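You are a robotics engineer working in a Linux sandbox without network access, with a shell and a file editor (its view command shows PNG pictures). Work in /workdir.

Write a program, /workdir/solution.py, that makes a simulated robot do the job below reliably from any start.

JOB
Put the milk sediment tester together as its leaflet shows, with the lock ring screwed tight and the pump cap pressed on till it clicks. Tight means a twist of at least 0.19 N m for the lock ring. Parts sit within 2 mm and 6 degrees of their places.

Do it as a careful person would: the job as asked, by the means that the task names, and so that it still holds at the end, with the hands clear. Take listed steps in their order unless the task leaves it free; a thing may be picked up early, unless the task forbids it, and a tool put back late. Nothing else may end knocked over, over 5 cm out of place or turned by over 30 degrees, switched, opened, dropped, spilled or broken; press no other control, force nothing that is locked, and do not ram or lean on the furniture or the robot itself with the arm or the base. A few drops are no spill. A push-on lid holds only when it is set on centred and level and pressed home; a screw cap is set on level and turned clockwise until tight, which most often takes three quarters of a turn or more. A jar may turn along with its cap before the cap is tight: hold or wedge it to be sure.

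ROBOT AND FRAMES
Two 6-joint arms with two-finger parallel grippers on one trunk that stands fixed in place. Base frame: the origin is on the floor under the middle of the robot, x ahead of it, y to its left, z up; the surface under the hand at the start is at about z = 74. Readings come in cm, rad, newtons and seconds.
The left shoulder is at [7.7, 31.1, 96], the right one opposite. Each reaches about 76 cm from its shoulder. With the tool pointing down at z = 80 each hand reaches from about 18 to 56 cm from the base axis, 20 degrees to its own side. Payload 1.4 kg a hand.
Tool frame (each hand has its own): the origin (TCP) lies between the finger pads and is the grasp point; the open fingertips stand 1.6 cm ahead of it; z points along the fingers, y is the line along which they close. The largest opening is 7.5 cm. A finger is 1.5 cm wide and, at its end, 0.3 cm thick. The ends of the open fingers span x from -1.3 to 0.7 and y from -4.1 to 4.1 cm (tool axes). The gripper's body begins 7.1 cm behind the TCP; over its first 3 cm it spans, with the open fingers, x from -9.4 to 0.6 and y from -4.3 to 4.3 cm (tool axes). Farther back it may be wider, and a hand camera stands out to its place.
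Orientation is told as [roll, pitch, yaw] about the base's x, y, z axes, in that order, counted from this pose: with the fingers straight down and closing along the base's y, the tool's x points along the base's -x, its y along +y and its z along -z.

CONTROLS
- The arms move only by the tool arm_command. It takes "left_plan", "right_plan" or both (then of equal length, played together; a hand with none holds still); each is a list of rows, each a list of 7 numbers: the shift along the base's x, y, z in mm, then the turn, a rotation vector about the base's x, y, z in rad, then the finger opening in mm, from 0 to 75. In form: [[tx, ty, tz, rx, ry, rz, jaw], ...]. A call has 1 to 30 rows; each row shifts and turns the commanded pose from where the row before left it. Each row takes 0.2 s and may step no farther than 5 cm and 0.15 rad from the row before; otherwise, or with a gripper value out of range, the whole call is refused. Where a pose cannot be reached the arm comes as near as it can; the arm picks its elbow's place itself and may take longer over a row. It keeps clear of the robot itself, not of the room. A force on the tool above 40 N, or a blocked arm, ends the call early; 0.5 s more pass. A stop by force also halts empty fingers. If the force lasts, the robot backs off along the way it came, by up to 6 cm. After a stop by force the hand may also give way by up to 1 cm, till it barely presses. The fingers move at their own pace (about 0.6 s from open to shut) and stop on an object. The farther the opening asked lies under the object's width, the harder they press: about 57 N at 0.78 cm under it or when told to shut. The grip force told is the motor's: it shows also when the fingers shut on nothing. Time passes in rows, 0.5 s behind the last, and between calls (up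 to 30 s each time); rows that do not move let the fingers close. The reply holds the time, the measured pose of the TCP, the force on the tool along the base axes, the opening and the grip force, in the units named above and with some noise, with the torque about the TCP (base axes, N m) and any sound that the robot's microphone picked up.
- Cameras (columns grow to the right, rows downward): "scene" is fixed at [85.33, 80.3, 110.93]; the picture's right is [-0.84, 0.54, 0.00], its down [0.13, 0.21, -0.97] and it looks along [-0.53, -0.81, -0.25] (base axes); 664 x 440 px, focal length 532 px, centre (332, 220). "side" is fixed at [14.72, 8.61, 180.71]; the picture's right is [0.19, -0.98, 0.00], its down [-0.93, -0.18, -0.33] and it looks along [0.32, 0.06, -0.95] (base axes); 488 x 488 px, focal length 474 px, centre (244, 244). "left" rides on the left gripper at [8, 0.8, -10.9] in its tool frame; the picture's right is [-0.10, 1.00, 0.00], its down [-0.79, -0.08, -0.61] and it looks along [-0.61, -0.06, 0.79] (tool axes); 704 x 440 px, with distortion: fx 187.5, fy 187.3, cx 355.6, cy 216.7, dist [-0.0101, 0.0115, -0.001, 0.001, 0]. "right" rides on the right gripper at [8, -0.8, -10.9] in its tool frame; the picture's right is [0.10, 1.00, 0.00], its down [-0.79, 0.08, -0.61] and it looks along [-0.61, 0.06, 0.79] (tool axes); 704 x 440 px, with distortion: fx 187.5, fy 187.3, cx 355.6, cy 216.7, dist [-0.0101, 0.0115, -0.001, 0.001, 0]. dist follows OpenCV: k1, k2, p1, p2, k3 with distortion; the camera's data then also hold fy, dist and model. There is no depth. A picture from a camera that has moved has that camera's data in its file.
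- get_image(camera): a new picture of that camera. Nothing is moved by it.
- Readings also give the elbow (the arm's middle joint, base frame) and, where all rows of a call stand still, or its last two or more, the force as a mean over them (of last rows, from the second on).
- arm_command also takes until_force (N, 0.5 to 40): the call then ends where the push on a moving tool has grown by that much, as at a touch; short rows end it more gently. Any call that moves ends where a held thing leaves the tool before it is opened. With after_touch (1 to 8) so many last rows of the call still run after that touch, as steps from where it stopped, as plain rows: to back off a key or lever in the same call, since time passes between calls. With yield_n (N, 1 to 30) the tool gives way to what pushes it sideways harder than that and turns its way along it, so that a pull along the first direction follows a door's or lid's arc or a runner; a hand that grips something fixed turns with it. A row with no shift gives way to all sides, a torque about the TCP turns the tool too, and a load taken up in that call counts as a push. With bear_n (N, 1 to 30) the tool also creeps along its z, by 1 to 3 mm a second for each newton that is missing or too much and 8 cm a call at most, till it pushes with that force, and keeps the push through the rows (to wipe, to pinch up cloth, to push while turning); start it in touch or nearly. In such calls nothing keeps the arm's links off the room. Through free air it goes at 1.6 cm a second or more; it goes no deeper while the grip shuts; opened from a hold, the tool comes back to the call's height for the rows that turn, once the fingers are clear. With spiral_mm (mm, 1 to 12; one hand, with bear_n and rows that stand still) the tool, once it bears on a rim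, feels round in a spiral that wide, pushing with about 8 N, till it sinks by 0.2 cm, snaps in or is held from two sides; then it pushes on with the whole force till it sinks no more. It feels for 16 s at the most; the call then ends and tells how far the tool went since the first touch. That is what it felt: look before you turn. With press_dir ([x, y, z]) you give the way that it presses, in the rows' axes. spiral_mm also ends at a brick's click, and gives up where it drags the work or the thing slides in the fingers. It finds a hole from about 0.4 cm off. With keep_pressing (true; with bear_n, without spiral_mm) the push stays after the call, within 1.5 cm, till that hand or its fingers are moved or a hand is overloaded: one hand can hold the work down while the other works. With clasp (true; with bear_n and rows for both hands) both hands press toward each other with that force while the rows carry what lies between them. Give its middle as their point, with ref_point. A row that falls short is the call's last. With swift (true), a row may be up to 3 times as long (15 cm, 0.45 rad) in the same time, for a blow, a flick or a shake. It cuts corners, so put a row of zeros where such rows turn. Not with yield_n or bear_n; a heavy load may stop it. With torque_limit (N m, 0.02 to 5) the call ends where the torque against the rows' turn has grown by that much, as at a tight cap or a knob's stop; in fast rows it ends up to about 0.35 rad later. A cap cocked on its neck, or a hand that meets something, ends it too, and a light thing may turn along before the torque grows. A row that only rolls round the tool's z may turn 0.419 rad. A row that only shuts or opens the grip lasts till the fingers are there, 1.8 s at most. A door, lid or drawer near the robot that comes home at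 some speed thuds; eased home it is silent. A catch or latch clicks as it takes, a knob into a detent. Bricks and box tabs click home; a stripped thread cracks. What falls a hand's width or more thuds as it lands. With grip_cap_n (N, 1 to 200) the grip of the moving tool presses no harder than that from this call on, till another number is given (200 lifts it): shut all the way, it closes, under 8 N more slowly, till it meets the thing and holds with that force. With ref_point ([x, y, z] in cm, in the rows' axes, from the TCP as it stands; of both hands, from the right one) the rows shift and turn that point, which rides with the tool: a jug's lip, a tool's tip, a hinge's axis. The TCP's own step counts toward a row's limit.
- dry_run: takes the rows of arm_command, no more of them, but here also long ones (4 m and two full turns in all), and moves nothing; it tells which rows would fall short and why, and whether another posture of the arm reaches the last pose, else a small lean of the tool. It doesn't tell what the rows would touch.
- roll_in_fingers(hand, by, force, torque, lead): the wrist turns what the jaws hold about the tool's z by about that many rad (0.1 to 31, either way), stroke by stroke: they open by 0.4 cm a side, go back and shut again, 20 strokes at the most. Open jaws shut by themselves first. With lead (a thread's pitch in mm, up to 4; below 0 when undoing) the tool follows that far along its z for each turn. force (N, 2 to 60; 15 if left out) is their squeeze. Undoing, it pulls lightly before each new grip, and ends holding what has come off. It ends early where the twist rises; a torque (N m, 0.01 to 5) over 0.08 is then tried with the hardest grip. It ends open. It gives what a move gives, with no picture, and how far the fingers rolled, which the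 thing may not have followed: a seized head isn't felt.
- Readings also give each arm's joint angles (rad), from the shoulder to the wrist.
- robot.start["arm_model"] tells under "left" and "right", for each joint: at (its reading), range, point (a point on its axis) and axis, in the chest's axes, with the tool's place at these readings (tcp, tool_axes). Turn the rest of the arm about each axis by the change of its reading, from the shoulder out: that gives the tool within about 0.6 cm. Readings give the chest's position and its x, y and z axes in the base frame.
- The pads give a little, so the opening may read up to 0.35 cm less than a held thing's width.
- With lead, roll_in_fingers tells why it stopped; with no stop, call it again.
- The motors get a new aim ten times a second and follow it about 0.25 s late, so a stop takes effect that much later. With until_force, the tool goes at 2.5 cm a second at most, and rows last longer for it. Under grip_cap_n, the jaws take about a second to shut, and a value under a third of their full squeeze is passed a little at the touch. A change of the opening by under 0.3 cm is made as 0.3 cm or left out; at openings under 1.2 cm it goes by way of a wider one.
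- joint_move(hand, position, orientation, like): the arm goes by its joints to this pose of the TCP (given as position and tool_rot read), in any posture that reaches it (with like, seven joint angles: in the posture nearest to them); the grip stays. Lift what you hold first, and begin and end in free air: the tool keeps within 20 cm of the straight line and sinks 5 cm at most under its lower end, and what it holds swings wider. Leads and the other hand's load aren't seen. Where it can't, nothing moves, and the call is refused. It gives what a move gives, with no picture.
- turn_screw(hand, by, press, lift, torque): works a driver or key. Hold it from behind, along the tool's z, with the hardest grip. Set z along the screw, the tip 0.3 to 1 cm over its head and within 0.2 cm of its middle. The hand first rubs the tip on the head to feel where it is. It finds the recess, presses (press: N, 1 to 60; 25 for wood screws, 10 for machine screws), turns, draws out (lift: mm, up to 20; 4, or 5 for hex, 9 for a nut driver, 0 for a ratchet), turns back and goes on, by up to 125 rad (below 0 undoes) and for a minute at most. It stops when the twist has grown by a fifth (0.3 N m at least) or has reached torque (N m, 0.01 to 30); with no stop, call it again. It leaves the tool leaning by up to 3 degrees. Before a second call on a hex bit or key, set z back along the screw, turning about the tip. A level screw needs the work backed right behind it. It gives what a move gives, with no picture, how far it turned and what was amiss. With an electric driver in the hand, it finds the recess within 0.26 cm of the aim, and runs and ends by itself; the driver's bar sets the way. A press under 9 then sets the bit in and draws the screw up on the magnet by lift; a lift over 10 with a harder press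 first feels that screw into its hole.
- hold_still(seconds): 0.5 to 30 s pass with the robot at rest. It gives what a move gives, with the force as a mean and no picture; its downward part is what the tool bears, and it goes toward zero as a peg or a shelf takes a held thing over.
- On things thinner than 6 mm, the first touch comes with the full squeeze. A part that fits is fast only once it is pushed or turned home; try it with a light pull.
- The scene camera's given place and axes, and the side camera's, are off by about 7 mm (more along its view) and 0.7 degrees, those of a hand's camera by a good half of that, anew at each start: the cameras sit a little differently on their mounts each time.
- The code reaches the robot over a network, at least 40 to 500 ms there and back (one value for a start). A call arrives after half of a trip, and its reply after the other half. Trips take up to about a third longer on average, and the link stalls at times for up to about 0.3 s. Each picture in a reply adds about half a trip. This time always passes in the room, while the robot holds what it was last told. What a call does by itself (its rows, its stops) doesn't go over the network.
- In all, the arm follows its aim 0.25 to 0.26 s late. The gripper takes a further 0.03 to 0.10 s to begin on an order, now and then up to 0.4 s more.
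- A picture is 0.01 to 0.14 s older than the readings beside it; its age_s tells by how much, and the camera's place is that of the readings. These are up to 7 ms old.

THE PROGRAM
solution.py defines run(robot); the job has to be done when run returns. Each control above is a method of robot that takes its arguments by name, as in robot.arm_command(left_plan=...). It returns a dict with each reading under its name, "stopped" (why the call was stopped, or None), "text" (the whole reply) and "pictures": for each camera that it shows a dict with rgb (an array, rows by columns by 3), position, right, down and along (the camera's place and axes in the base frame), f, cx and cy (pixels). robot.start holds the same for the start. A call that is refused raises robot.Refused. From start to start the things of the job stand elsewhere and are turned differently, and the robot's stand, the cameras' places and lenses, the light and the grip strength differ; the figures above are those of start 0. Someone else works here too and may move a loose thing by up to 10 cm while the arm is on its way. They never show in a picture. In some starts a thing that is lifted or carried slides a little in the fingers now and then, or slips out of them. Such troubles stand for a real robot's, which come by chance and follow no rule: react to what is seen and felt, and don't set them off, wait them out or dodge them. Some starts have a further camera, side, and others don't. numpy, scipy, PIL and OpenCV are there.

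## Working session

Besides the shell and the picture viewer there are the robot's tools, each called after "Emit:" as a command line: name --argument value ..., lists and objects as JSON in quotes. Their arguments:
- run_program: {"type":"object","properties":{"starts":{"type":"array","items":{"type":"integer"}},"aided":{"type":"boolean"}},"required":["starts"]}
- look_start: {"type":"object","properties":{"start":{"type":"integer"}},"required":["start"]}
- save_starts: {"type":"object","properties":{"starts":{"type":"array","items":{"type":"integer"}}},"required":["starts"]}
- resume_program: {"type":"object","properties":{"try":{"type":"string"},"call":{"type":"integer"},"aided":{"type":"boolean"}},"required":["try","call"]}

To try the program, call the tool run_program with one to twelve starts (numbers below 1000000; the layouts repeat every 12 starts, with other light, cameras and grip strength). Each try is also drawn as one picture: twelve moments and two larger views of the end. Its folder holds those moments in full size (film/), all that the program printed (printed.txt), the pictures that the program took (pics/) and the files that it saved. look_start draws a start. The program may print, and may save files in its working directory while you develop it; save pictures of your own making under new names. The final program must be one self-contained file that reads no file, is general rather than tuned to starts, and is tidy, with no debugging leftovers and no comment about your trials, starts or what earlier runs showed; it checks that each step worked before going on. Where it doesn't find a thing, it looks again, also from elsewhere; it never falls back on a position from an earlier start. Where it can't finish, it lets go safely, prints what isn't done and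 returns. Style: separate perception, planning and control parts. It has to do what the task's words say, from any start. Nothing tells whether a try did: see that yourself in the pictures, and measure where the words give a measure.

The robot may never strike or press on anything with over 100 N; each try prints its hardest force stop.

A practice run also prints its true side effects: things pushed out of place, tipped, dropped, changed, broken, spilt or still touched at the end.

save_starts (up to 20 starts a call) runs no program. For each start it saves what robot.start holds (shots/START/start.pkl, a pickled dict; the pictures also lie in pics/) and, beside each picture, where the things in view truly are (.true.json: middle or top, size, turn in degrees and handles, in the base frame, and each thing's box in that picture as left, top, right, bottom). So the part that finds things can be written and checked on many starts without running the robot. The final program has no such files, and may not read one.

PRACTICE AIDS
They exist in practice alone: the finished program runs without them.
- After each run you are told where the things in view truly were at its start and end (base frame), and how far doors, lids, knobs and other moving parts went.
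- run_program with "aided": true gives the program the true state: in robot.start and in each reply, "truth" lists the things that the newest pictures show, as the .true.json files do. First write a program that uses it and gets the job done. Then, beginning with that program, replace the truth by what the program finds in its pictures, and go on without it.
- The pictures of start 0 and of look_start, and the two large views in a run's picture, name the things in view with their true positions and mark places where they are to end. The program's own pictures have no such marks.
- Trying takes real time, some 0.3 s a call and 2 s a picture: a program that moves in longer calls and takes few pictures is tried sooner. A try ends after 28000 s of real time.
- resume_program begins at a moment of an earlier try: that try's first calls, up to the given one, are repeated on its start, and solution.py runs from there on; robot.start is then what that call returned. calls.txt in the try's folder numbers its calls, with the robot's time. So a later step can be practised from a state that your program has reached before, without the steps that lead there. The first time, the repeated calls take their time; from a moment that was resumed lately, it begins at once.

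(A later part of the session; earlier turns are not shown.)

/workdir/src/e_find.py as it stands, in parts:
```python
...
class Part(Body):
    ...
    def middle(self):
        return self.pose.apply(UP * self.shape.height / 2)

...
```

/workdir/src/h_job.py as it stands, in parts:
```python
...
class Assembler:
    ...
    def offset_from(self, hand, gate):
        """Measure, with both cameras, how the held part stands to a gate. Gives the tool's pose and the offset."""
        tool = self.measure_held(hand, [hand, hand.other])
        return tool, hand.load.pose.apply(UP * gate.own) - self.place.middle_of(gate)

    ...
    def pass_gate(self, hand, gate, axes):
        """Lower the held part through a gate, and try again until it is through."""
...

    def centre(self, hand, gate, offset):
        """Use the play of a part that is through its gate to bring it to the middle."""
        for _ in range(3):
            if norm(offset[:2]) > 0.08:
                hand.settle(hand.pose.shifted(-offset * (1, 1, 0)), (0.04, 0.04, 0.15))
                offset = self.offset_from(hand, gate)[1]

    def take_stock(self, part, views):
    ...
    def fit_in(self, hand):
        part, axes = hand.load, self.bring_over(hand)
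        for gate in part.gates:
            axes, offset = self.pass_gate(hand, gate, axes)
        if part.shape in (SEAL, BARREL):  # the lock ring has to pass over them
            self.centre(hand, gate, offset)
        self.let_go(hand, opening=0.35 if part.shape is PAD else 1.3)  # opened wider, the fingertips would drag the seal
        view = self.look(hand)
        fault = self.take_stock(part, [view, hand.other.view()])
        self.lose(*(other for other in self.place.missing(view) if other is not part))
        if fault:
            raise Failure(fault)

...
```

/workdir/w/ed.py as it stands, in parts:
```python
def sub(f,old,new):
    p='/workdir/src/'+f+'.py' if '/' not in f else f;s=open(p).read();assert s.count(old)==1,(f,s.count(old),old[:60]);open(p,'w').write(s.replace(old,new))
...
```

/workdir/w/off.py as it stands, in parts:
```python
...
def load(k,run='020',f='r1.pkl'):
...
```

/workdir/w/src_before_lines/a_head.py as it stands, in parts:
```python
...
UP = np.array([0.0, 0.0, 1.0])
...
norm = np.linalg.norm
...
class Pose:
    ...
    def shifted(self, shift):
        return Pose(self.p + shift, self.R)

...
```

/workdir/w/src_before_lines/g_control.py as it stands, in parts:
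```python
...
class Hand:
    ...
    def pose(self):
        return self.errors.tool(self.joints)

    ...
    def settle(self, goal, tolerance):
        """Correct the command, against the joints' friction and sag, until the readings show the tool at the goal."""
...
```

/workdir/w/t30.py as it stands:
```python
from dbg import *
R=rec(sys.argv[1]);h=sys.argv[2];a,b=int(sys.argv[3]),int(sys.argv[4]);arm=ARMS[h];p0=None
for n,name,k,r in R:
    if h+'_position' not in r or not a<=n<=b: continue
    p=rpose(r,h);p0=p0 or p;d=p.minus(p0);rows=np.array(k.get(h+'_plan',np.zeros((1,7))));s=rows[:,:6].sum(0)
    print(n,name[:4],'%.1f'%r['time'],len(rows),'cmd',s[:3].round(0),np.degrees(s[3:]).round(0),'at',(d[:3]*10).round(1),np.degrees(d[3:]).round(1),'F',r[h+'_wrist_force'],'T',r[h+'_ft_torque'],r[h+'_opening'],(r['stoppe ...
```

```bash
cd /workdir/w; export OMP_NUM_THREADS=1 OPENBLAS_NUM_THREADS=1; python3 t30.py 054_start243 right 584 638 2>&1 | cut -c1-170
```

```text
585 arm_ 817.2 3 cmd [-1.  0. -6.] [0. 0. 0.] at [0. 0. 0.] [0. 0. 0.] F [-2.2, -1.1, -1.0] T [-0.02, -0.03, -0.03] 3.76 
586 arm_ 818.5 3 cmd [ 1.  1. -6.] [0. 0. 0.] at [ 1.1  1.  -4.7] [-0.1  0.1 -0. ] F [-0.7, -0.7, 0.1] T [-0.01, 0.03, -0.03] 3.76 
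587 arm_ 819.7 3 cmd [ 0.  1. -5.] [0. 0. 0.] at [ 2.5  2.8 -9.9] [ 0.  -0.   0.1] F [1.3, -0.6, 0.0] T [-0.01, 0.03, 0.04] 3.76 
588 arm_ 820.9 3 cmd [-1.  0. -4.] [0. 0. 0.] at [  1.1   2.6 -15.1] [-0.   0.1  0.1] F [1.0, 0.0, 0.9] T [0.01, 0.02, 0.02] 3.76 
589 arm_ 822.1 3 cmd [-0.  1. -2.] [0. 0. 0.] at [  0.6   3.2 -16.9] [-0.   0.   0.2] F [0.3, -0.6, -0.2] T [-0.01, 0.01, -0.01] 3.76 
592 arm_ 824.9 3 cmd [-1.  0. -3.] [0. 0. 0.] at [  0.1   3.1 -20.1] [-0.1  0.1  0.2] F [0.9, 0.5, -0.7] T [-0.07, 0.02, 0.03] 3.76 
593 arm_ 826.1 3 cmd [ 0.  1. -2.] [0. 0. 0.] at [ -0.1   4.4 -20.2] [0.  0.  0.3] F [0.8, 0.4, -0.4] T [-0.02, 0.03, 0.06] 3.76 
594 arm_ 827.3 3 cmd [ 0. -0. -2.] [0. 0. 0.] at [  0.6   4.2 -22.2] [ 0.1 -0.1  0.3] F [0.2, 0.4, -0.3] T [-0.01, 0.02, -0.02] 3.76 
595 arm_ 828.5 3 cmd [-0. -0. -2.] [0. 0. 0.] at [  0.3   4.  -24.3] [ 0.1 -0.1  0.3] F [0.6, 0.6, 0.2] T [0.0, 0.0, 0.01] 3.76 
598 arm_ 831.5 3 cmd [-0. -1.  0.] [0. 0. 0.] at [  0.2   3.9 -24.5] [ 0.1 -0.1  0.3] F [0.6, 0.3, 0.5] T [-0.03, 0.02, 0.03] 3.76 
599 arm_ 832.7 3 cmd [ 1. -0.  1.] [0. 0. 0.] at [  0.3   3.4 -24.4] [ 0.1 -0.1  0.2] F [0.4, 0.4, -0.5] T [-0.03, 0.03, 0.02] 3.76 
600 arm_ 833.9 3 cmd [ 1. -0.  1.] [0. 0. 0.] at [  0.6   2.6 -24.7] [ 0.1 -0.1  0.2] F [-0.7, -0.9, -1.2] T [-0.01, 0.01, 0.0] 3.76 
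601 arm_ 835.1 3 cmd [ 1. -0.  1.] [0. 0. 0.] at [  1.    2.3 -23.7] [-0.   0.   0.1] F [-3.1, -0.5, -0.3] T [0.01, -0.02, 0.03] 3.76 
602 arm_ 836.4 3 cmd [ 1. -0.  0.] [0. 0. 0.] at [  2.    2.7 -23.4] [ 0.  -0.   0.1] F [-3.1, -1.0, -1.1] T [-0.01, -0.03, -0.03] 3.76 
603 arm_ 837.6 3 cmd [-0. -1. -0.] [0. 0. 0.] at [  2.2   2.2 -23.3] [ 0.  -0.   0.1] F [0.4, -0.1, -0.1] T [-0.02, 0.0, -0.02] 3.76 
604 arm_ 838.8 3 cmd [-0. -1. -0.] [0. 0. 0.] at [  2.4   1.8 -23.2] [ 0.  -0.   0.1] F [0.3, 0.2, 0.5] T [-0.02, -0.01, -0.04] 3.76 
605 arm_ 840.0 3 cmd [-0. -1. -0.] [0. 0. 0.] at [  2.5   1.4 -23.3] [ 0.  -0.   0.1] F [-0.1, 0.6, 0.4] T [-0.01, 0.03, -0.01] 3.76 
608 arm_ 842.9 3 cmd [-1. -0.  0.] [0. 0. 0.] at [  1.8   0.5 -25.2] [0. 0. 0.] F [2.0, 1.0, -0.4] T [-0.04, 0.03, -0.03] 3.76 
609 arm_ 844.1 3 cmd [-0.  1.  2.] [0. 0. 0.] at [  1.7   0.9 -24.9] [0.  0.  0.1] F [-1.7, 0.5, -1.4] T [0.0, -0.04, -0.02] 3.76 
610 arm_ 845.3 3 cmd [-0.  1.  2.] [0. 0. 0.] at [  0.5   1.5 -24.8] [-0.1  0.2  0.1] F [-1.0, -0.1, -0.9] T [0.04, -0.06, 0.0] 3.76 
611 arm_ 846.5 3 cmd [1. 1. 2.] [0. 0. 0.] at [  0.8   1.5 -22.7] [-0.1  0.3  0.1] F [-0.6, 0.9, -0.4] T [0.02, 0.01, -0.02] 3.76 
612 arm_ 847.7 3 cmd [ 0.  1. -0.] [0. 0. 0.] at [  0.8   2.6 -22.5] [-0.1  0.2  0.1] F [-1.3, -0.6, -1.6] T [0.03, -0.02, 0.0] 3.76 
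613 arm_ 849.0 3 cmd [ 0.  1. -0.] [0. 0. 0.] at [  0.7   3.  -21.7] [-0.1  0.2  0.3] F [-1.6, -0.1, -1.3] T [0.01, -0.01, -0.01] 3.76 
614 arm_ 850.3 3 cmd [-0.  1. -1.] [0. 0. 0.] at [  0.6   3.2 -21.7] [-0.1  0.2  0.3] F [-1.4, -0.4, -1.2] T [0.0, 0.03, -0.01] 3.76 
615 arm_ 851.5 3 cmd [-0.  1. -1.] [0. 0. 0.] at [  1.3   4.5 -21.1] [0.  0.  0.3] F [-1.6, -1.6, -0.4] T [0.02, 0.0, 0.04] 3.76 
616 arm_ 852.7 3 cmd [-1. -0. -1.] [0. 0. 0.] at [  1.3   4.8 -21.1] [0.  0.  0.3] F [-0.4, -0.4, -0.7] T [0.0, 0.03, 0.02] 3.76 
617 arm_ 853.9 3 cmd [-1. -0. -1.] [0. 0. 0.] at [  1.8   4.9 -21.5] [ 0.1 -0.1  0.3] F [-0.9, 0.5, 0.5] T [-0.01, 0.04, 0.04] 3.76 
620 arm_ 856.7 3 cmd [-2. -2.  0.] [0. 0. 0.] at [  2.    4.7 -21.8] [ 0.3 -0.6  0.3] F [2.1, 0.8, 0.0] T [-0.06, 0.03, 0.01] 3.76 
621 arm_ 857.9 3 cmd [-1. -1.  1.] [0. 0. 0.] at [ -0.3   3.7 -23.3] [ 0.3 -0.4  0.4] F [1.7, 0.3, -0.7] T [0.04, -0.05, -0.01] 3.76 
622 arm_ 859.1 3 cmd [ 1. -0.  2.] [0. 0. 0.] at [ -1.8   2.7 -24.4] [-0.   0.1  0.3] F [-0.2, 0.5, -1.3] T [0.03, -0.08, 0.0] 3.76 
623 arm_ 860.3 3 cmd [2. 0. 3.] [0. 0. 0.] at [ -0.4   2.4 -19. ] [0.1 0.  0.3] F [-2.7, -1.4, -0.5] T [-0.01, 0.0, 0.0] 3.76 
624 arm_ 861.5 3 cmd [ 1. -0. -2.] [0. 0. 0.] at [  0.2   2.3 -19.3] [0.1 0.  0.2] F [-1.0, 0.0, -0.6] T [0.03, 0.01, -0.01] 3.76 
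625 arm_ 862.8 3 cmd [ 1. -0. -1.] [0. 0. 0.] at [  0.7   2.  -20.3] [-0.   0.1  0.1] F [-1.9, -0.5, -1.9] T [0.01, 0.06, -0.02] 3.76 
626 arm_ 864.0 3 cmd [ 1. -0. -0.] [0. 0. 0.] at [  1.2   1.3 -20.7] [-0.   0.1  0.1] F [-2.1, -0.2, -0.6] T [-0.01, 0.02, -0.02] 3.76 
627 arm_ 865.2 3 cmd [ 0. -0. -0.] [0. 0. 0.] at [  1.2   1.3 -20.7] [-0.   0.1  0.1] F [-1.0, -0.6, -0.1] T [0.02, 0.01, -0.01] 3.76 
628 arm_ 866.4 3 cmd [ 0. -0. -0.] [0. 0. 0.] at [  1.6   0.4 -21.2] [-0.   0.2  0.1] F [-2.1, -1.2, -0.8] T [-0.03, 0.0, -0.07] 3.76 
629 arm_ 867.6 3 cmd [0. 0. 0.] [0. 0. 0.] at [  2.6   0.9 -20.9] [-0.1  0.1  0.1] F [-3.8, -1.1, -0.8] T [0.01, 0.0, 0.0] 3.76 
632 arm_ 870.6 3 cmd [0. 0. 0.] [0. 0. 0.] at [  2.6   0.9 -20.6] [0.2 0.1 0.2] F [-1.4, -0.2, -1.5] T [-0.06, 0.01, -0.01] 5.07 
633 hold 871.7 1 cmd [0. 0. 0.] [0. 0. 0.] at [  2.7   0.9 -20.6] [0.2 0.1 0.2] F [-1.6, -1.1, -0.6] T [-0.03, 0.02, 0.0] 5.07 
634 arm_ 872.9 3 cmd [ 0.  0. 10.] [0. 0. 0.] at [  5.    1.9 -12.4] [ 0.2 -0.2  0.1] F [-1.2, -0.4, -1.0] T [0.03, 0.0, 0.03] 5.07 
635 arm_ 874.9 7 cmd [-12. -10.  37.] [-0.  0. -0.] at [-7.2 -8.2 21.3] [-0.   0.1 -0. ] F [-0.2, 0.4, -1.3] T [0.02, 0.0, -0.02] 5.06 
636 hold 876.0 1 cmd [0. 0. 0.] [0. 0. 0.] at [-7.2 -8.2 21.4] [-0.   0.1 -0. ] F [-0.7, -0.3, -1.6] T [0.01, -0.04, -0.01] 5.06 
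```

```bash
cd /workdir; for d in runs/054_*; do echo == $d; grep -h "held tester\|held seal" $d/log.txt | grep "true off" | sed -e 's/in hand.*//' | cut -c1-100; done | head -190
```

```text
== runs/054_start240
[195 322s] #31 held seal r 1.14 off [ 1.6 -1.6 38.6] tilt 0.9/1 true off [ 2.9  1.5 39. ] 
[203 332s] #32 held seal r 0.99 off [ 1.6 -0.2  8.9] tilt 0.9/1 true off [2.9 2.5 9. ] 
[213 343s] #33 held seal r 0.87 off [ 1.9 -0.6  0.1] tilt 0.5/1 true off [3.9 1.5 0. ] 
[220 351s] #34 held seal r 0.92 off [ 2.1 -0.7 -0.2] tilt 0.6/1 true off [3.9 1.5 0. ] 
[232 365s] #35 held seal r 0.83 off [0.3 0.7 0.2] tilt 1.5/1 true off [1.9 2.5 0. ] 
[244 379s] #36 held seal r 0.95 off [ 1.6 -1.9 -0.5] tilt 1.2/1 true off [2.9 0.5 0. ] 
[251 387s] #37 held seal r 0.97 off [ 1.2 -1.  -0.2] tilt 0.9/0 true off [2.9 0.5 0. ] 
[336 514s] #53 held tester 1.15 off [ 0.8  0.2 32.3] tilt 0.0/0 true off [ 1.9  2.5 32. ] 
[343 524s] #54 held tester 1.21 off [ 2.  -0.3  9.5] tilt 0.1/0 true off [ 2.9  2.5 10. ] 
[349 530s] #55 held tester 1.22 off [ 1.8 -0.7  1.7] tilt 0.0/0 true off [2.9 1.5 2. ] 
[361 545s] #56 held tester 1.19 off [1.4 0.2 2.5] tilt 0.2/0 true off [2.9 3.5 3. ] 
[364 548s] #57 held tester 1.20 off [1.3 0.3 2.4] tilt 0.2/0 true off [2.9 3.5 3. ] 
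[369 553s] #58 held tester 1.20 off [1.3 0.5 4. ] tilt 0.4/0 true off [2.9 3.5 4. ] 
[376 562s] #59 held tester 1.25 off [ 0.3 -1.6  0.3] tilt 0.3/0 true off [1.9 0.5 0. ] 
== runs/054_start241
[194 310s] #31 held seal r 1.12 off [-1.5 -1.  32.8] tilt 1.3/1 true off [-2. -1. 32.] 
[202 319s] #32 held seal r 1.05 off [ 0.1 -0.7  9.1] tilt 0.9/1 true off [0. 0. 9.] 
[211 329s] #33 held seal r 0.97 off [0.8 0.3 0.8] tilt 1.7/1 true off [0. 1. 0.] 
[223 343s] #34 held seal r 1.00 off [-0.8 -0.2  0.6] tilt 2.0/0 true off [-1.  0.  0.] 
[232 353s] #35 held seal r 0.92 off [-0.5 -0.8  0.5] tilt 2.0/0 true off [-1. -1.  0.] 
[237 358s] #36 held seal r 0.94 off [ 1.5 -0.1  0.2] tilt 2.3/0 true off [1. 0. 0.] 
[244 366s] #37 held seal r 1.00 off [ 0.5 -0.6  0.2] tilt 1.4/0 true off [1. 0. 0.] 
[396 562s] #66 held tester 1.20 off [ 2.5 -1.2 34.5] tilt 0.8/1 true off [ 2. -1. 34.] 
[404 572s] #67 held tester 1.19 off [2.1 0.8 8.3] tilt 0.8/1 true off [1. 0. 8.] 
[410 579s] #68 held tester 1.18 off [0.8 0.2 0.6] tilt 0.7/1 true off [0. 0. 1.] 
[417 587s] #69 held tester 1.15 off [0.7 0.4 0.1] tilt 0.2/0 true off [0. 0. 0.] 
== runs/054_start242
[196 361s] #31 held seal r 1.05 off [-0.5 -2.2 35.7] tilt 0.5/0 true off [-1. -1. 35.] 
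[203 370s] #32 held seal r 1.06 off [ 1.4  1.4 10.9] tilt 0.2/0 true off [ 1.  2. 10.] 
[219 391s] #33 held seal r 0.95 off [1.5 0.2 0. ] tilt 0.3/0 true off [1. 1. 0.] 
[223 396s] #34 held seal r 0.86 off [ 1.3  0.4 -0.3] tilt 0.8/0 true off [1. 1. 0.] 
[226 399s] #35 held seal r 0.86 off [ 1.2  0.5 -0.1] tilt 0.9/0 true off [1. 1. 0.] 
[229 402s] #36 held seal r 0.92 off [ 1.3  0.5 -0. ] tilt 0.2/0 true off [1. 1. 0.] 
[236 411s] #37 held seal r 1.04 off [-0.1  1.   0.5] tilt 0.4/0 true off [0. 1. 0.] 
[343 573s] #55 held tester 1.26 off [ 6.1 -4.6 31.2] tilt 0.7/1 true off [ 4. -4. 31.] 
[346 578s] #56 held tester 1.23 off [ 0.9 -0.3 31. ] tilt 0.2/0 true off [ 0.  1. 31.] 
[354 588s] #57 held tester 1.24 off [0.8 1.2 8.3] tilt 0.1/0 true off [0. 2. 8.] 
[360 596s] #58 held tester 1.30 off [0.6 1.3 1.1] tilt 0.2/0 true off [0. 2. 1.] 
[368 606s] #59 held tester 1.29 off [1.4 0.9 1.2] tilt 0.1/0 true off [1. 2. 1.] 
[373 612s] #60 held tester 1.29 off [1.6 0.5 0.8] tilt 0.1/0 true off [1. 1. 0.] 
[376 616s] #61 held tester 1.30 off [1.6 0.5 0.8] tilt 0.0/0 true off [1. 1. 0.] 
[383 625s] #62 held tester 1.27 off [1.6 0.5 0.9] tilt 0.2/0 true off [1. 1. 0.] 
== runs/054_start243
[450 639s] #68 held seal r 1.06 off [-2.7 -1.5 26.6] tilt 1.2/0 true off [-2. -1. 26.] 
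[455 645s] #69 held seal r 1.05 off [ 0.9  1.1 24.9] tilt 0.7/0 true off [ 1.  2. 25.] 
[461 651s] #70 held seal r 1.07 off [ 0.9  1.4 11.1] tilt 1.2/0 true off [ 1.  2. 11.] 
[473 665s] #71 held seal r 0.97 off [ 0.3 -0.9  1.2] tilt 2.1/1 true off [0. 0. 0.] 
[480 673s] #72 held seal r 0.97 off [ 0.2 -0.7 -0. ] tilt 0.6/0 true off [0. 0. 0.] 
[584 813s] #92 held tester 1.27 off [ 1.8 -1.3 33. ] tilt 0.4/1 true off [ 1.  0. 33.] 
[591 822s] #93 held tester 1.28 off [ 1.9 -0.8  9.1] tilt 0.3/1 true off [1. 1. 9.] 
[597 828s] #94 held tester 1.29 off [0.7 0.8 1.4] tilt 0.1/1 true off [0. 2. 1.] 
[607 840s] #95 held tester 1.29 off [2.1 0.1 2.4] tilt 0.2/1 true off [2. 1. 2.] 
[619 854s] #96 held tester 1.27 off [2.5 1.6 4.3] tilt 0.1/0 true off [2. 3. 4.] 
[631 868s] #97 held tester 1.28 off [ 2.6 -1.1  5.3] tilt 0.2/1 true off [2. 1. 5.] 
[638 876s] #98 held tester 0.69 off [ 5.3 -3.6  4.7] tilt 12.2/12 true off [-3.  2.  2.] 
[667 924s] #103 held tester 0.83 off [ 0.3 -0.5 38. ] tilt 0.8/0 true off [ 1.  0. 36.] 
[675 934s] #104 held tester 0.88 off [-0.3  0.1  9. ] tilt 1.0/0 true off [0. 0. 7.] 
[686 947s] #105 held tester 1.32 off [ 1.7 -1.1  0.6] tilt 0.7/1 true off [1. 0. 1.] 
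[692 953s] #106 held tester 1.17 off [ 0.6 -0.5  1.1] tilt 1.4/1 true off [0. 0. 1.] 
[699 962s] #107 held tester 1.20 off [ 1.4 -0.9  0.3] tilt 0.3/0 true off [1. 0. 0.] 
== runs/054_start244
[236 343s] #36 held seal r 1.06 off [-0.3  3.6 37.7] tilt 0.5/1 true off [ 0.  4. 37.] 
[239 346s] #37 held seal r 1.06 off [ 1.3 -0.  37.7] tilt 0.5/1 true off [ 1.  0. 37.] 
[247 354s] #38 held seal r 1.09 off [ 1.6  0.2 10.3] tilt 0.5/1 true off [ 2.  0. 10.] 
[255 362s] #39 held seal r 0.92 off [ 0.4 -0.6  0.2] tilt 0.4/0 true off [1. 0. 0.] 
[262 370s] #40 held seal r 1.05 off [ 0.9 -0.5  0.1] tilt 0.8/0 true off [1. 0. 0.] 
[367 507s] #58 held tester 1.31 off [ 0.2  2.  28.4] tilt 0.5/0 true off [ 0.  1. 28.] 
[374 515s] #59 held tester 1.27 off [0.5 1.2 6.3] tilt 0.6/1 true off [1. 0. 6.] 
[380 521s] #60 held tester 1.30 off [0.  0.2 0.8] tilt 1.0/1 true off [ 0. -1.  1.] 
[387 530s] #61 held tester 1.23 off [-0.1  0.   0.4] tilt 0.1/0 true off [0. 0. 0.] 
== runs/054_start245
[225 455s] #34 held seal r 1.11 off [-0.3  0.9 30.2] tilt 1.7/0 true off [-1.  1. 30.] 
[232 467s] #35 held seal r 1.04 off [-0.2 -0.5  9.9] tilt 1.1/1 true off [-1.  0.  9.] 
[241 480s] #36 held seal r 0.91 off [ 1.  -1.1  0.9] tilt 3.5/1 true off [ 0. -1.  0.] 
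[248 490s] #37 held seal r 1.05 off [ 0.1 -1.6 -0.2] tilt 0.3/0 true off [ 0. -1.  0.] 
[403 780s] #52 held tester 1.24 off [ 0.5  0.8 38.4] tilt 0.8/1 true off [-1.  2. 38.] 
[411 794s] #53 held tester 1.20 off [ 0.7 -0.7  7.2] tilt 0.6/1 true off [0. 0. 7.] 
[417 802s] #54 held tester 1.18 off [ 0.9 -1.6  0.7] tilt 0.6/1 true off [-1. -1.  1.] 
[425 814s] #55 held tester 1.18 off [ 0.7 -0.9  0.2] tilt 0.6/1 true off [-1.  0.  1.] 
[432 825s] #56 held tester 1.18 off [ 1.  -0.8  0.2] tilt 0.1/0 true off [ 0. -1.  0.] 
== runs/054_start247
[189 344s] #31 held seal r 1.06 off [ 1.2  0.2 39. ] tilt 1.4/1 true off [ 0.  0. 39.] 
[197 355s] #32 held seal r 0.93 off [-0.7  0.1  8.9] tilt 1.7/1 true off [-1.  0.  9.] 
[206 366s] #33 held seal r 0.85 off [ 0.8  0.7 -0.1] tilt 2.9/1 true off [0. 0. 0.] 
[217 380s] #34 held seal r 0.87 off [ 0.4 -0.   0.1] tilt 1.9/1 true off [ 0. -1.  0.] 
[224 390s] #35 held seal r 0.97 off [0.1 0.1 0.2] tilt 1.5/0 true off [ 0. -1.  0.] 
[369 619s] #56 held tester 1.12 off [ 0.6 -0.3 30.1] tilt 0.2/0 true off [ 1. -1. 30.] 
[376 630s] #57 held tester 1.15 off [ 1.6 -0.1  6.7] tilt 0.3/0 true off [ 1. -1.  7.] 
[387 645s] #58 held tester 1.16 off [2.8 0.6 0.1] tilt 0.1/0 true off [3. 0. 1.] 
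[394 654s] #59 held tester 1.12 off [-0.2 -0.7  0.2] tilt 1.0/1 true off [0. 0. 1.] 
[398 659s] #60 held tester 1.17 off [ 0.9 -0.1  0.3] tilt 1.0/1 true off [1. 0. 1.] 
[405 669s] #61 held tester 1.09 off [-0.1 -0.6  0. ] tilt 0.0/0 true off [ 0. -1.  0.] 
== runs/054_start248
[205 357s] #33 held seal r 1.09 off [-0.7  1.5 30.8] tilt 0.9/1 true off [-1.  2. 31.] 
[212 368s] #34 held seal r 1.05 off [ 0.7 -1.7  8.4] tilt 0.8/1 true off [ 0. -1.  8.] 
[220 378s] #35 held seal r 0.98 off [ 0.3 -1.3  1.6] tilt 0.8/1 true off [-1. -1.  2.] 
[227 387s] #36 held seal r 1.01 off [-0.3 -1.5 -0.1] tilt 0.7/0 true off [ 0. -1.  0.] 
[320 540s] #51 held tester 1.25 off [ 0.2  0.5 36.8] tilt 0.8/1 true off [-1.  2. 36.] 
[329 554s] #52 held tester 1.24 off [ 0.3 -1.1  7.4] tilt 0.6/0 true off [-1.  0.  7.] 
[337 564s] #53 held tester 1.28 off [5.1 0.9 3.8] tilt 1.3/1 true off [4. 2. 4.] 
[341 569s] #54 held tester 1.27 off [ 3.2 -0.1 10.3] tilt 0.5/0 true off [ 2.  1. 10.] 
[345 574s] #55 held tester 1.26 off [-0.  -1.4  4.1] tilt 0.4/0 true off [-1.  0.  4.] 
[351 583s] #56 held tester 1.29 off [ 2.  -0.3  1.8] tilt 0.7/0 true off [1. 1. 2.] 
[357 590s] #57 held tester 1.25 off [ 1.7 -0.4  0.7] tilt 0.6/0 true off [1. 1. 1.] 
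[360 594s] #58 held tester 1.25 off [ 1.3 -0.3  0.5] tilt 0.5/0 true off [0. 1. 0.] 
[363 598s] #59 held tester 1.27 off [ 1.3 -0.3  0.5] tilt 0.5/0 true off [0. 1. 0.] 
[370 608s] #60 held tester 1.17 off [ 0.8 -0.5  0.6] tilt 0.3/0 true off [0. 1. 0.] 
== runs/054_start249
[203 392s] #32 held seal r 1.12 off [-2.4 -1.  38.6] tilt 1.4/2 true off [-3.  0. 38.] 
[207 398s] #33 held seal r 1.13 off [ 0.8  0.8 38.4] tilt 1.1/1 true off [ 0.  2. 38.] 
[215 408s] #34 held seal r 0.95 off [-1.6  1.1 10.3] tilt 3.1/1 true off [-2.  1. 10.] 
[226 422s] #35 held seal r 0.98 off [ 1.3 -0.1  0.5] tilt 1.2/1 true off [2. 0. 0.] 
[238 438s] #36 held seal r 1.00 off [1.5 0.1 0.1] tilt 0.6/0 true off [2. 0. 0.] 
[244 445s] #37 held seal r 0.91 off [ 1.4 -0.2  0.2] tilt 0.8/0 true off [2. 1. 0.] 
[250 452s] #38 held seal r 0.88 off [ 1.3 -0.   0.3] tilt 0.7/0 true off [2. 1. 0.] 
[257 461s] #39 held seal r 1.01 off [ 1.5 -0.1  0. ] tilt 0.2/0 true off [2. 1. 0.] 
[443 790s] #67 held tester 1.32 off [ 1.7  1.1 37.7] tilt 0.7/1 true off [ 1.  2. 37.] 
[451 801s] #68 held tester 1.28 off [1.1 1.6 8.1] tilt 0.7/1 true off [0. 2. 8.] 
[459 811s] #69 held tester 1.28 off [ 2.1 -0.9  0.7] tilt 0.7/1 true off [ 2. -1.  1.] 
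[472 828s] #70 held tester 1.28 off [ 1.5 -1.1  1.4] tilt 0.9/1 true off [2. 0. 1.] 
[476 833s] #71 held tester 1.27 off [ 1.4 -0.5  1. ] tilt 0.9/1 true off [2. 0. 1.] 
[483 843s] #72 held tester 1.21 off [ 1.2 -0.5  0.5] tilt 0.3/0 true off [1. 0. 0.] 
== runs/054_start250
[205 354s] #32 held seal r 1.11 off [-1.8  0.8 28.1] tilt 1.4/1 true off [-2.  1. 28.] 
[211 361s] #33 held seal r 0.99 off [-1.5  0.2 10.8] tilt 1.5/1 true off [-2.  0. 10.] 
[224 376s] #34 held seal r 0.86 off [-0.7  0.4  0.9] tilt 2.5/1 true off [-1.  0.  0.] 
[227 378s] #35 held seal r 0.83 off [0.  0.  0.6] tilt 2.8/1 true off [0. 0. 0.] 
[234 387s] #36 held seal r 1.00 off [ 0.1 -0.8  0.2] tilt 0.6/0 true off [0. 0. 0.] 
[330 521s] #52 held tester 1.28 off [-0.3 -2.3 36.1] tilt 0.5/1 true off [-1. -2. 36.] 
[339 532s] #53 held tester 1.19 off [ 0.6 -0.2  7.1] tilt 0.5/1 true off [0. 0. 7.] 
[344 537s] #54 held tester 1.24 off [0.6 0.  0.5] tilt 0.3/0 true off [0. 0. 1.] 
[351 546s] #55 held tester 1.23 off [ 0.7 -0.1  0.3] tilt 0.2/0 true off [0. 0. 0.] 
== runs/054_start251
[220 441s] #35 held seal r 0.99 off [-8.   1.3 33.3] tilt 0.8/1 true off [-8.  2. 33.] 
[224 448s] #36 held seal r 1.02 off [-0.9  0.2 36.2] tilt 1.4/2 true off [-1.  1. 36.] 
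[232 459s] #37 held seal r 0.99 off [-0.8 -0.8 10.2] tilt 1.1/1 true off [-1.  0. 11.] 
[239 468s] #38 held seal r 0.95 off [-0.9 -1.2  1.7] tilt 0.6/1 true off [-1. -1.  2.] 
[247 479s] #39 held seal r 0.97 off [-0.6  0.3  2.1] tilt 0.6/1 true off [0. 1. 3.] 
[254 490s] #40 held seal r 1.00 off [-0.7  0.4 -0.2] tilt 0.4/0 true off [0. 1. 0.] 
[361 670s] #59 held tester 1.05 off [ 1.5 -0.3 30.6] tilt 0.4/1 true off [ 1.  0. 31.] 
[368 682s] #60 held tester 1.13 off [-0.7 -0.9  7.7] tilt 0.2/0 true off [-1. -1.  8.] 
[376 694s] #61 held tester 1.04 off [-0.9  0.9  1.4] tilt 0.4/1 true off [-1.  1.  2.] 
[388 711s] #62 held tester 1.04 off [-0.6 -0.6  1.5] tilt 0.2/0 true off [-1. -1.  2.] 
[395 722s] #63 held tester 0.97 off [-0.8 -0.4 -0.3] tilt 0.3/0 true off [0. 0. 0.] 
[727 1260s] #116 held tester 1.30 off [-1.9 -1.  -0.2] tilt 0.3/0 true off [-2. -1.  0.] 
[1005 1694s] #157 held tester 1.26 off [-1.3 -1.  -0. ] tilt 0.3/0 true off [-2. -1.  0.] 
[1309 2156s] #202 held tester 1.28 off [-1.9 -0.9 -0.2] tilt 0.3/0 true off [-3. -1.  0.] 
[1506 2461s] #233 held tester 1.33 off [-1.9 -0.9 -0.2] tilt 0.3/0 true off [-2. -1.  0.] 
[1784 2900s] #274 held tester 1.30 off [-0.8  0.  -0.1] tilt 0.4/0 true off [-1.  0.  0.] 
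[2040 3308s] #313 held tester 1.30 off [-2.8  1.2  0.1] tilt 0.3/0 true off [-3.  1.  0.] 
[2072 3386s] #318 held tester 0.16 off [3.5 2.  5. ] tilt 12.3/92 true off [ 149.  141. -120.] 
[2158 3649s] #333 held tester 0.80 off [ 3.2 -4.  36.3] tilt 1.3/0 true off [ 1.  0. 27.] 
[2161 3655s] #334 held tester 0.73 off [ 0.8 -1.2 33.4] tilt 0.9/1 true off [-1.  2. 24.] 
[2169 3667s] #335 held tester 0.80 off [-0.7  1.   5.2] tilt 0.7/1 true off [-2.  4. -2.] 
[2174 3674s] #336 held tester 0.76 off [-0.4  0.2  2.3] tilt 0.7/1 true off [-2.  4. -6.] 
[2181 3685s] #337 held tester 0.10 off [-4.   3.7 -1.3] tilt 0.6/92 true off [ 113. -179. -120.] 
[2193 3717s] #338 held tester 0.20 off [-0.3  0.9  5.5] tilt 12.5/92 true off [ 113. -179. -120.] 
```

```bash
cd /workdir; python3 - <<'E'
import sys; sys.path.insert(0,'w')
from ed import sub
sub('/workdir/src/h_job.py','''    def centre(self, hand, gate, offset):
        """Use the play of a part that is through its gate to bring it to the middle."""
        for _ in range(3):
            if norm(offset[:2]) > 0.08:
                hand.settle(hand.pose.shifted(-offset * (1, 1, 0)), (0.04, 0.04, 0.15))
                offset = self.offset_from(hand, gate)[1]
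''','''    def centre(self, hand, gate, axes, offset):
        """Use the play of a part that is through its gate to bring it to the middle."""
        home = UP * min(offset[2], -gate.depth)
        for _ in range(3):
            if norm(offset[:2]) > 0.08 and offset[2] < -0.1:
                hand.settle(hand.pose.shifted(home - offset), (0.04, 0.04, 0.15))
                offset = self.offset_from(hand, gate)[1]
        if offset[2] > -0.1:  # it has ridden up on the rim
            self.pass_gate(hand, gate, axes)
''')
sub('/workdir/src/h_job.py','self.centre(hand, gate, offset)','self.centre(hand, gate, axes, offset)')
E
cat w/ed.py; ls runs | grep -E "start(6|18|126|138|206|222|234)$"; ls shots; cat src/b_models.py | head -220
```

```text
def sub(f,old,new):
    p='/workdir/src/'+f+'.py' if '/' not in f else f;s=open(p).read();assert s.count(old)==1,(f,s.count(old),old[:60]);open(p,'w').write(s.replace(old,new))
def between(f,a,b,new):
    p='/workdir/src/'+f+'.py' if '/' not in f else f;s=open(p).read();assert s.count(a)==1,(a,s.count(a));i=s.index(a);j=s.index(b,i) if b else len(s);open(p,'w').write(s[:i]+new+s[j:])
020_start6
021_start6
032_start6
033_start126
034_start6
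043_start138
044_start206
045_start206
0
1
10
11
12
13
14
15
16
17
18
19
2
3
4
5
6
7
8
9


# ======================================================================================
# Models
# ======================================================================================

STEP, DARK_LINE = 0, 1  # kinds of edges in a picture


def edge_rows(points, tangents, kind=STEP, weight=1.0, label=0):
    """Edge samples as rows of point, tangent, kind, weight and label."""
    n = len(points)
    return np.c_[points, np.broadcast_to(tangents, (n, 3)), np.tile([kind, weight, label], (n, 1))]


def line_edge(a, b, spacing, **how):
    a, b = np.asarray(a, float), np.asarray(b, float)
    n = max(2, int(norm(b - a) / spacing))
    return edge_rows(a + (b - a) * ((np.arange(n) + 0.5) / n)[:, None], unit(b - a), **how)


def circle_edge(centre, u, v, radius, spacing, **how):
    n = int(np.clip(2 * np.pi * radius / spacing, 10, 120))
    t = (np.arange(n) * 2 * np.pi / n)[:, None]
    return edge_rows(centre + radius * (np.cos(t) * u + np.sin(t) * v), np.cos(t) * v - np.sin(t) * u, **how)


def grazing_normals(eye, point, direction, radius):
    """Normals of a cylinder along its two outlines, as seen from the eye."""
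    d = eye - point
    d = d - (d @ direction) * direction
    c = radius / max(norm(d), 1e-9)
    if c >= 1:
        return []
    u = unit(d)
    return [c * u + s * np.sqrt(1 - c * c) * np.cross(direction, u) for s in (1, -1)]


def outside(excess):
    """Signed distance from a box, given how far a point lies beyond each pair of its faces."""
    return norm(excess.clip(min=0), axis=-1) + excess.max(-1).clip(max=0)


class Convex:
    """A convex solid that may hide things from a camera."""

    def __init__(self, corners):
        self.planes = np.unique(ConvexHull(corners).equations.round(6), axis=0)

    def hides(self, X, eye, margin=0.0):
        start = X @ self.planes[:, :3].T + self.planes[:, 3] - margin
        rate = (eye - X) @ self.planes[:, :3].T
        t = -start / np.where(np.abs(rate) < 1e-9, 1e-9, rate)
        enter = np.where(rate < 0, t, 0).max(1).clip(min=0)
        leave = np.where(rate >= 0, t, 1).min(1).clip(max=1)
        return enter < leave


def box_corners(low, high):
    return np.array(list(itertools.product(*zip(low, high))), float)


class Turned:
    """A body of revolution about its z axis, with its foot at z = 0.

    outline: its opaque cross-section as (r, z) corners; circles: (r, z, weight) of its rims;
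    walls: (r, z0, z1, weight) of its outer walls; marks: (r, z) of printed rings; ball: (r, z, half height);
    creases: the share of its weight that a rim keeps where it lies between two visible faces.
    """
    CELL = 0.025

    def __init__(self, outline, circles, walls, marks=(), ball=None, creases=1.0):
        self.outline, self.circles, self.walls = np.array(outline, float), circles, walls
        self.marks, self.ball, self.creases = marks, ball, creases
        self.radius = self.outline[:, 0].max()
        self.height = max(self.outline[:, 1].max(), max(w[2] for w in walls), sum(ball[1:]) if ball else 0)
        self.drums = [w[:3] for w in walls]
        grid = np.zeros((int(self.height / self.CELL) + 6, int(self.radius / self.CELL) + 6), np.uint8)
        cv2.fillPoly(grid, [np.round(self.outline / self.CELL + [0, 2]).astype(np.int32)], 1)
        if ball:
            r, z, half = (round(size / self.CELL) for size in ball)
            cv2.ellipse(grid, (0, z + 2), (r, half), 0, 0, 360, 1, -1)
        self.solid = cv2.erode(grid, np.ones((3, 3), np.uint8)).astype(bool)

    def hides(self, X, eye):
        centre, reach = UP * self.height / 2, np.hypot(self.radius, self.height / 2)
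        ray = unit(eye - X)
        middle = ((centre - X) * ray).sum(1)
        half = np.sqrt((reach ** 2 - ((centre - X) ** 2).sum(1) + middle ** 2).clip(min=0))
        near, far = (middle - half).clip(min=0.06), np.minimum(middle + half, norm(eye - X, axis=1))
        hidden, test = np.zeros(len(X), bool), np.flatnonzero(far > near)
        if len(test):
            t = near[test, None] + (far - near)[test, None] * np.linspace(0, 1, 48) ** 1.5
            P = X[test, None] + t[..., None] * ray[test, None]
            i = np.round(P[..., 2] / self.CELL + 2).astype(int).clip(0, self.solid.shape[0] - 1)
            j = np.round(np.hypot(P[..., 0], P[..., 1]) / self.CELL).astype(int).clip(0, self.solid.shape[1] - 1)
            hidden[test] = self.solid[i, j].any(1)
        return hidden

    def gap(self, X):
        """Distance of points from the body, taken as solid within its walls."""
        r, z = np.hypot(X[..., 0], X[..., 1]), X[..., 2]
        gaps = [outside(np.stack([r - radius, np.maximum(z0 - z, z - z1)], -1)) for radius, z0, z1 in self.drums]
        if self.ball:
            gaps.append(np.hypot(r, (np.abs(z - self.ball[1]) - self.ball[2] + self.ball[0]).clip(min=0)) - self.ball[0])
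        return np.min(gaps, 0)

    def edges(self, eye, spacing):
        ex, ey = np.eye(3)[:2]
        rows = [circle_edge(UP * z, ex, ey, r, spacing, weight=w, label=k) for k, (r, z, w) in enumerate(self.circles)]
        for rim in rows:
            facing = (eye - rim[:, :3]) * (rim[:, :3] - UP * self.height / 2)
            rim[(facing[:, :2].sum(1) > 0) & (facing[:, 2] > 0), 7] *= self.creases
        rows += [circle_edge(UP * z, ex, ey, r, spacing, kind=DARK_LINE, label=20 + k) for k, (r, z) in enumerate(self.marks)]
        for k, (r, z0, z1, w) in enumerate(self.walls):
            rows += [line_edge(r * n + UP * z0, r * n + UP * z1, spacing, weight=w, label=40 + k)
                     for n in grazing_normals(eye, np.zeros(3), UP, r)]
        if self.ball:
            sizes, centre = np.array(self.ball)[[0, 0, 2]], UP * self.ball[1]
            toward = (eye - centre) / sizes
            c, R = min(1 / norm(toward), 0.99), sizes[:, None] * rot_between(UP, unit(toward))
            rows.append(circle_edge(centre + c * R[:, 2], R[:, 0], R[:, 1], np.sqrt(1 - c * c), spacing / sizes[0], label=60))
        rows = np.vstack(rows)
        return rows[~self.hides(rows[:, :3], eye)]


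class Block:
    """A box with rounded edges, standing on z = 0, centred on the z axis."""

    def __init__(self, size, rounding, creases, foot=1.0):
        self.half, self.rounding, self.creases, self.foot = np.array(size) / 2, rounding, creases, foot
        self.centre = UP * size[2] / 2
        inner = self.half - 0.3 * rounding - 0.03
        self.solid = Convex(box_corners(self.centre - inner, self.centre + inner))

    def hides(self, X, eye):
        return self.solid.hides(X, eye)

    def gap(self, X):
        return outside(np.abs(X - self.centre) - self.half)

    def edges(self, eye, spacing):
        rows, core, axes = [], self.half - self.rounding, np.eye(3)
        for k, si, sj in itertools.product(range(3), (1, -1), (1, -1)):
            a, b, along = si * axes[(k + 1) % 3], sj * axes[(k + 2) % 3], axes[k]
            middle = self.centre + (a + b) * core
            normals = [n for n in grazing_normals(eye, middle, along, self.rounding) if n @ a >= 0 and n @ b >= 0]
            weight = self.foot if (a + b)[2] < 0 else 1.0
            label = k + 3 * int((a + b)[2] < 0)
            if not normals and self.creases and min((eye - middle) @ a, (eye - middle) @ b) > 0:
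                normals, weight, label = [unit(a + b)], self.creases, label + 6
            for n in normals:
                point, length = middle + self.rounding * n, core[k] - 0.2
                if length > 0.3:
                    rows.append(line_edge(point - length * along, point + length * along, spacing, weight=weight, label=label))
        return np.vstack(rows) if rows else np.zeros((0, 9))


class Group:
    """Several shapes, each at its own offset."""

    def __init__(self, *members):
        self.members = [(shape, np.array(offset, float)) for shape, offset in members]

    def hides(self, X, eye, but=None):
        hidden = np.zeros(len(X), bool)
        for k, (shape, offset) in enumerate(self.members):
            if k != but:
                hidden |= shape.hides(X - offset, eye - offset)
        return hidden

    def gap(self, X):
        return np.min([shape.gap(X - offset) for shape, offset in self.members], 0)

    def edges(self, eye, spacing):
        parts = []
        for k, (shape, offset) in enumerate(self.members):
            rows = shape.edges(eye - offset, spacing)
            rows[:, :3] += offset
            rows[:, 8] += 100 * k
            parts.append(rows[~self.hides(rows[:, :3], eye, but=k)])
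        return np.vstack(parts)


def tube(inner, outer, height):
    return [(inner, 0), (outer, 0), (outer, height), (inner, height)]


def plain_disc(radius, height, foot, creases):
    return Turned(tube(0, radius, height), [(radius, height, 1), (radius, 0, foot)], [(radius, 0, height, 1)], creases=creases)


# The tester's foot, with x toward the leaflet, and the tray that stands beside it.
NECK_TOP = 7.0
NECK = Turned(tube(1.6, 2.33, 2.4), [(2.34, 2.4, 1), (1.58, 2.4, 1)], [(2.33, 0.2, 2.2, 0.7)])
FOOT = Group((Block((11.87, 13.8, 0.8), 0.1, 0.25, 0.4), (0, 0, 0)),
             (Block((8.2, 8.2, 3.58), 0.6, 0, 0.7), (0, 0, 0.8)),
             (NECK, (0, 0, 4.6)))
DRAIN = np.array([8.5, 0.0, 0.0])  # where the foot's drain tube runs down into the bench
POST = Turned(tube(0, 1.1, 1.6), [(1.1, 0, 0.3), (1.1, 1.56, 0.2)], [(1.1, 0, 1.6, 0.7)])
CUP = Turned(tube(1.5, 2.0, 1.6), [(2.0, 1.6, 0.5), (1.5, 1.6, 0.5)], [(2.0, 0, 1.6, 0.7)])
TRAY = Group((Block((21, 8.05, 0.65), 0.08, 0.5, 0.7), (0, 0, 0.03)),
             (POST, (-7, 0, 0.6)), (POST, (0, 0, 0.6)), (CUP, (7, 0, 0.6)))
TRAY_BESIDE_FOOT = Pose((-2, 14, 0))
FLAT_TOPS = {FOOT: (0.83, 4.41), TRAY: (0.68, 2.2)}  # the heights at which a loose part may lie on them
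LEAFLET_WIDTH = 44

INSERT = Turned([(0.5, 0), (1.55, 0), (1.55, 1.2), (2.25, 1.2), (2.25, 2.3), (1.8, 2.3), (1.8, 1.9), (0.5, 1.9)],
                [(2.24, 2.3, 1), (1.83, 2.27, 0.6), (2.25, 1.2, 1), (1.55, 0.03, 0.7), (0.5, 1.9, 0.5), (0.5, 0, 0.5)],
                [(2.24, 1.2, 2.3, 1), (1.55, 0, 1.2, 1)])
SIEVE = plain_disc(1.73, 1.0, 0.6, 1)
SEAL = Turned(tube(1.8, 2.25, 1.4), [(2.24, 1.36, 1), (1.8, 1.38, 0.7), (2.24, 0.04, 1), (1.8, 0.04, 1)], [(2.25, 0, 1.4, 1)])
PAD = plain_disc(1.675, 0.4, 1, 0.3)
BARREL = Turned([(1.3, 0), (1.65, 0), (1.65, 0.4), (2.25, 0.4), (2.25, 0.8), (1.3, 0.8)],
                [(2.23, 0.8, 1), (1.31, 0.82, 0.8), (2.24, 0.4, 0.7), (1.65, 0, 0.4), (1.85, 10, 0.7)],
                [(2.25, 0.4, 0.8, 1), (1.87, 1.0, 10, 0.6), (1.65, 0, 0.4, 0.3)],
                marks=[(1.88, 4 + 1.5 * k) for k in range(4)])
LOCK = Turned([(2.4, 0), (2.88, 0), (2.88, 4.5), (1.96, 4.5), (1.96, 4.0), (2.4, 4.0)],
              [(2.85, 4.5, 1), (1.95, 4.5, 1), (2.88, 0.03, 1), (2.42, 0, 0.5)], [(2.89, 0, 4.3, 1)], marks=[(2.87, 4.0)])
CAP = Turned([(1.95, 0), (2.37, 0), (2.37, 1.9), (0.8, 1.9), (0.8, 3.5), (0, 3.5), (0, 1.2), (1.95, 1.2)],
```

```bash
cd /workdir; ls runs/044_start206 runs/044_start206/pics | head -40; cat runs/044_start206/printed.txt; cat shots/6/pics/*scene*.true.json | python3 -c "
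import json,sys
for t in json.load(sys.stdin): print(t)" | cut -c1-260
```

```text
runs/044_start206:
calls.txt
film
film.png
pics
printed.txt
solution.py

runs/044_start206/pics:
000_left.json
000_left.png
000_right.json
000_right.png
000_scene.json
000_scene.png
000_side.json
000_side.png
003_left.json
003_left.png
009_right.json
009_right.png
014_left.json
014_left.png
017_left.json
017_left.png
021_left.json
021_left.png
024_left.json
024_left.png
028_left.json
028_left.png
032_left.json
032_left.png
037_right.json
037_right.png
041_right.json
041_right.png
044_right.json
044_right.png
048_right.json
pump cap: it slipped out of the fingers
pump cap: there is no way to take hold of it
pump cap: there is no way to take hold of it
pump cap: there is no way to take hold of it
pump cap: there is no way to take hold of it
pump cap: there is no way to take hold of it
pump cap: there is no way to take hold of it
pump cap: there is no way to take hold of it
pump cap: there is no way to take hold of it
pump cap: there is no way to take hold of it
Not done: pump cap
time_s
things
```

Emit:
look_start --start 6

```text
time: 0.0
left_position: [29.71, 40.1, 98.34]
left_tool_rot: [0.007, 0.007, 0.0]
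left_wrist_force: [-0.2, 0.0, -1.0]
left_ft_torque: [0.03, -0.03, -0.03]
left_opening: 7.52
left_finger_force: 0.1
left_joint angles: [-0.34, 0.105, 0.0, 1.703, 1.339, 1.58, -0.34]
left_elbow: [10.5, 31.6, 122.3]
right_position: [31.92, -29.48, 98.23]
right_tool_rot: [0.002, -0.002, 0.012]
right_wrist_force: [-0.4, 0.7, 0.3]
right_ft_torque: [0.01, -0.02, 0.02]
right_opening: 7.52
right_finger_force: 0.0
right_joint angles: [0.017, 0.117, 0.0, 1.693, 1.33, 1.569, 0.005]
right_elbow: [11.1, -29.89, 122.2]
chest position: [0.0, 0.01, 95.99]
chest axes: [[1.0, 0.0, 0.0], [0.0, 1.0, 0.0], [0.0, 0.0, 1.0]]
pictures: runs/055_start6/pics/000_scene.png, runs/055_start6/pics/000_right.png, runs/055_start6/pics/000_left.png, runs/055_start6/pics/000_side.png
```

View /workdir/runs/055_start6/pics/000_side.png

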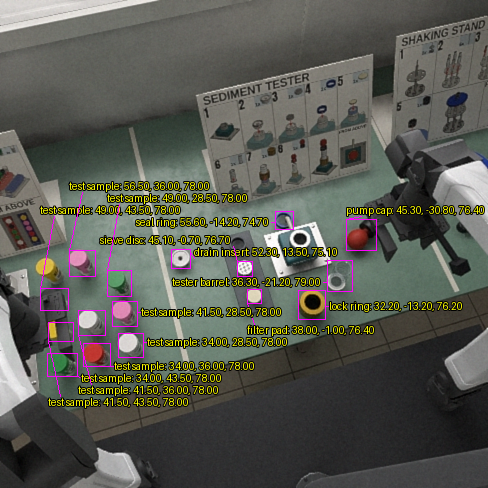

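```bash
cd /workdir; cat shots/6/pics/000_side.true.json | python3 -c "
import json,sys
for t in json.load(sys.stdin)['things']: print(t)" | cut -c1-260; ls runs/043_start138/im | head -30; cat runs/043_start138/printed.txt
```

```text
{'name': 'drain insert', 'centre': [52.3, 13.5, 75.1], 'size': [4.5, 4.5, 2.3], 'yaw': -99.0, 'tilt': 0, 'foot_top_z': [74.0, 76.3], 'box': [171, 249, 190, 268]}
{'name': 'sieve disc', 'centre': [45.1, -0.7, 76.7], 'size': [3.5, 3.5, 1.0], 'yaw': -91.0, 'tilt': 0, 'foot_top_z': [76.2, 77.2], 'box': [237, 261, 252, 276]}
{'name': 'seal ring', 'centre': [55.6, -14.2, 74.7], 'size': [4.5, 4.5, 1.4], 'yaw': -24.0, 'tilt': 0, 'foot_top_z': [74.0, 75.4], 'box': [275, 211, 293, 229]}
{'name': 'filter pad', 'centre': [38.0, -1.0, 76.4], 'size': [3.4, 3.4, 0.4], 'yaw': -90.0, 'tilt': 0, 'foot_top_z': [76.2, 76.6], 'box': [247, 289, 261, 303]}
{'name': 'tester barrel', 'centre': [36.3, -21.2, 79.0], 'size': [4.5, 4.5, 10.0], 'yaw': -103.0, 'tilt': 0, 'foot_top_z': [74.0, 84.0], 'box': [327, 260, 352, 291]}
{'name': 'lock ring', 'centre': [32.2, -13.2, 76.2], 'size': [5.8, 5.8, 4.5], 'yaw': 24.0, 'tilt': 0, 'foot_top_z': [74.0, 78.5], 'box': [298, 290, 325, 319]}
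{'name': 'pump cap', 'centre': [45.3, -30.8, 76.4], 'size': [4.9, 4.9, 8.1], 'yaw': -64.0, 'tilt': 89, 'foot_top_z': [73.9, 78.9], 'box': [346, 219, 376, 250]}
{'name': 'test sample', 'centre': [34.0, 36.0, 78.0], 'size': [4.1, 4.1, 8.0], 'yaw': -90.0, 'tilt': 0, 'foot_top_z': [74.0, 82.0], 'box': [83, 343, 110, 366]}
{'name': 'test sample', 'centre': [34.0, 43.5, 78.0], 'size': [4.1, 4.1, 8.0], 'yaw': -90.0, 'tilt': 0, 'foot_top_z': [74.0, 82.0], 'box': [47, 353, 77, 376]}
{'name': 'test sample', 'centre': [34.0, 28.5, 78.0], 'size': [4.1, 4.1, 8.0], 'yaw': -90.0, 'tilt': 0, 'foot_top_z': [74.0, 82.0], 'box': [118, 333, 143, 357]}
{'name': 'test sample', 'centre': [41.5, 36.0, 78.0], 'size': [4.1, 4.1, 8.0], 'yaw': -90.0, 'tilt': 0, 'foot_top_z': [74.0, 82.0], 'box': [78, 310, 105, 335]}
{'name': 'test sample', 'centre': [41.5, 43.5, 78.0], 'size': [4.1, 4.1, 8.0], 'yaw': -90.0, 'tilt': 0, 'foot_top_z': [74.0, 82.0], 'box': [48, 322, 73, 341]}
{'name': 'test sample', 'centre': [41.5, 28.5, 78.0], 'size': [4.1, 4.1, 8.0], 'yaw': -90.0, 'tilt': 0, 'foot_top_z': [74.0, 82.0], 'box': [112, 301, 137, 326]}
{'name': 'test sample', 'centre': [49.0, 43.5, 78.0], 'size': [4.1, 4.1, 8.0], 'yaw': -90.0, 'tilt': 0, 'foot_top_z': [74.0, 82.0], 'box': [40, 288, 68, 310]}
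{'name': 'test sample', 'centre': [49.0, 28.5, 78.0], 'size': [4.1, 4.1, 8.0], 'yaw': -90.0, 'tilt': 0, 'foot_top_z': [74.0, 82.0], 'box': [107, 270, 131, 296]}
{'name': 'test sample', 'centre': [56.5, 36.0, 78.0], 'size': [4.1, 4.1, 8.0], 'yaw': -90.0, 'tilt': 0, 'foot_top_z': [74.0, 82.0], 'box': [69, 250, 95, 276]}
0_left.png
0_right.png
101_left.png
102_right.png
107_left.png
108_right.png
114_right.png
118_right.png
11_left.png
122_right.png
126_right.png
133_left.png
134_right.png
135_right.png
136_left.png
142_right.png
143_left.png
14_left.png
151_right.png
152_left.png
157_right.png
158_left.png
17_left.png
20_left.png
23_left.png
26_left.png
30_right.png
33_right.png
36_right.png
39_right.png
[158] the seal ring lies threaded on the drain tube, and can't be taken off it without force
[160] Not done: seal ring, filter pad, tester barrel, lock ring, pump cap
[160] TRUE off drai [0 0 0] siev [0 1 0] seal [ 86   8 -81] filt [-90 140 -65] test [-107  -62  -91] lock [-148   18  -61] pump [ -17 -158 -197]
[160] END real 265s cpu 70s stack 2
```

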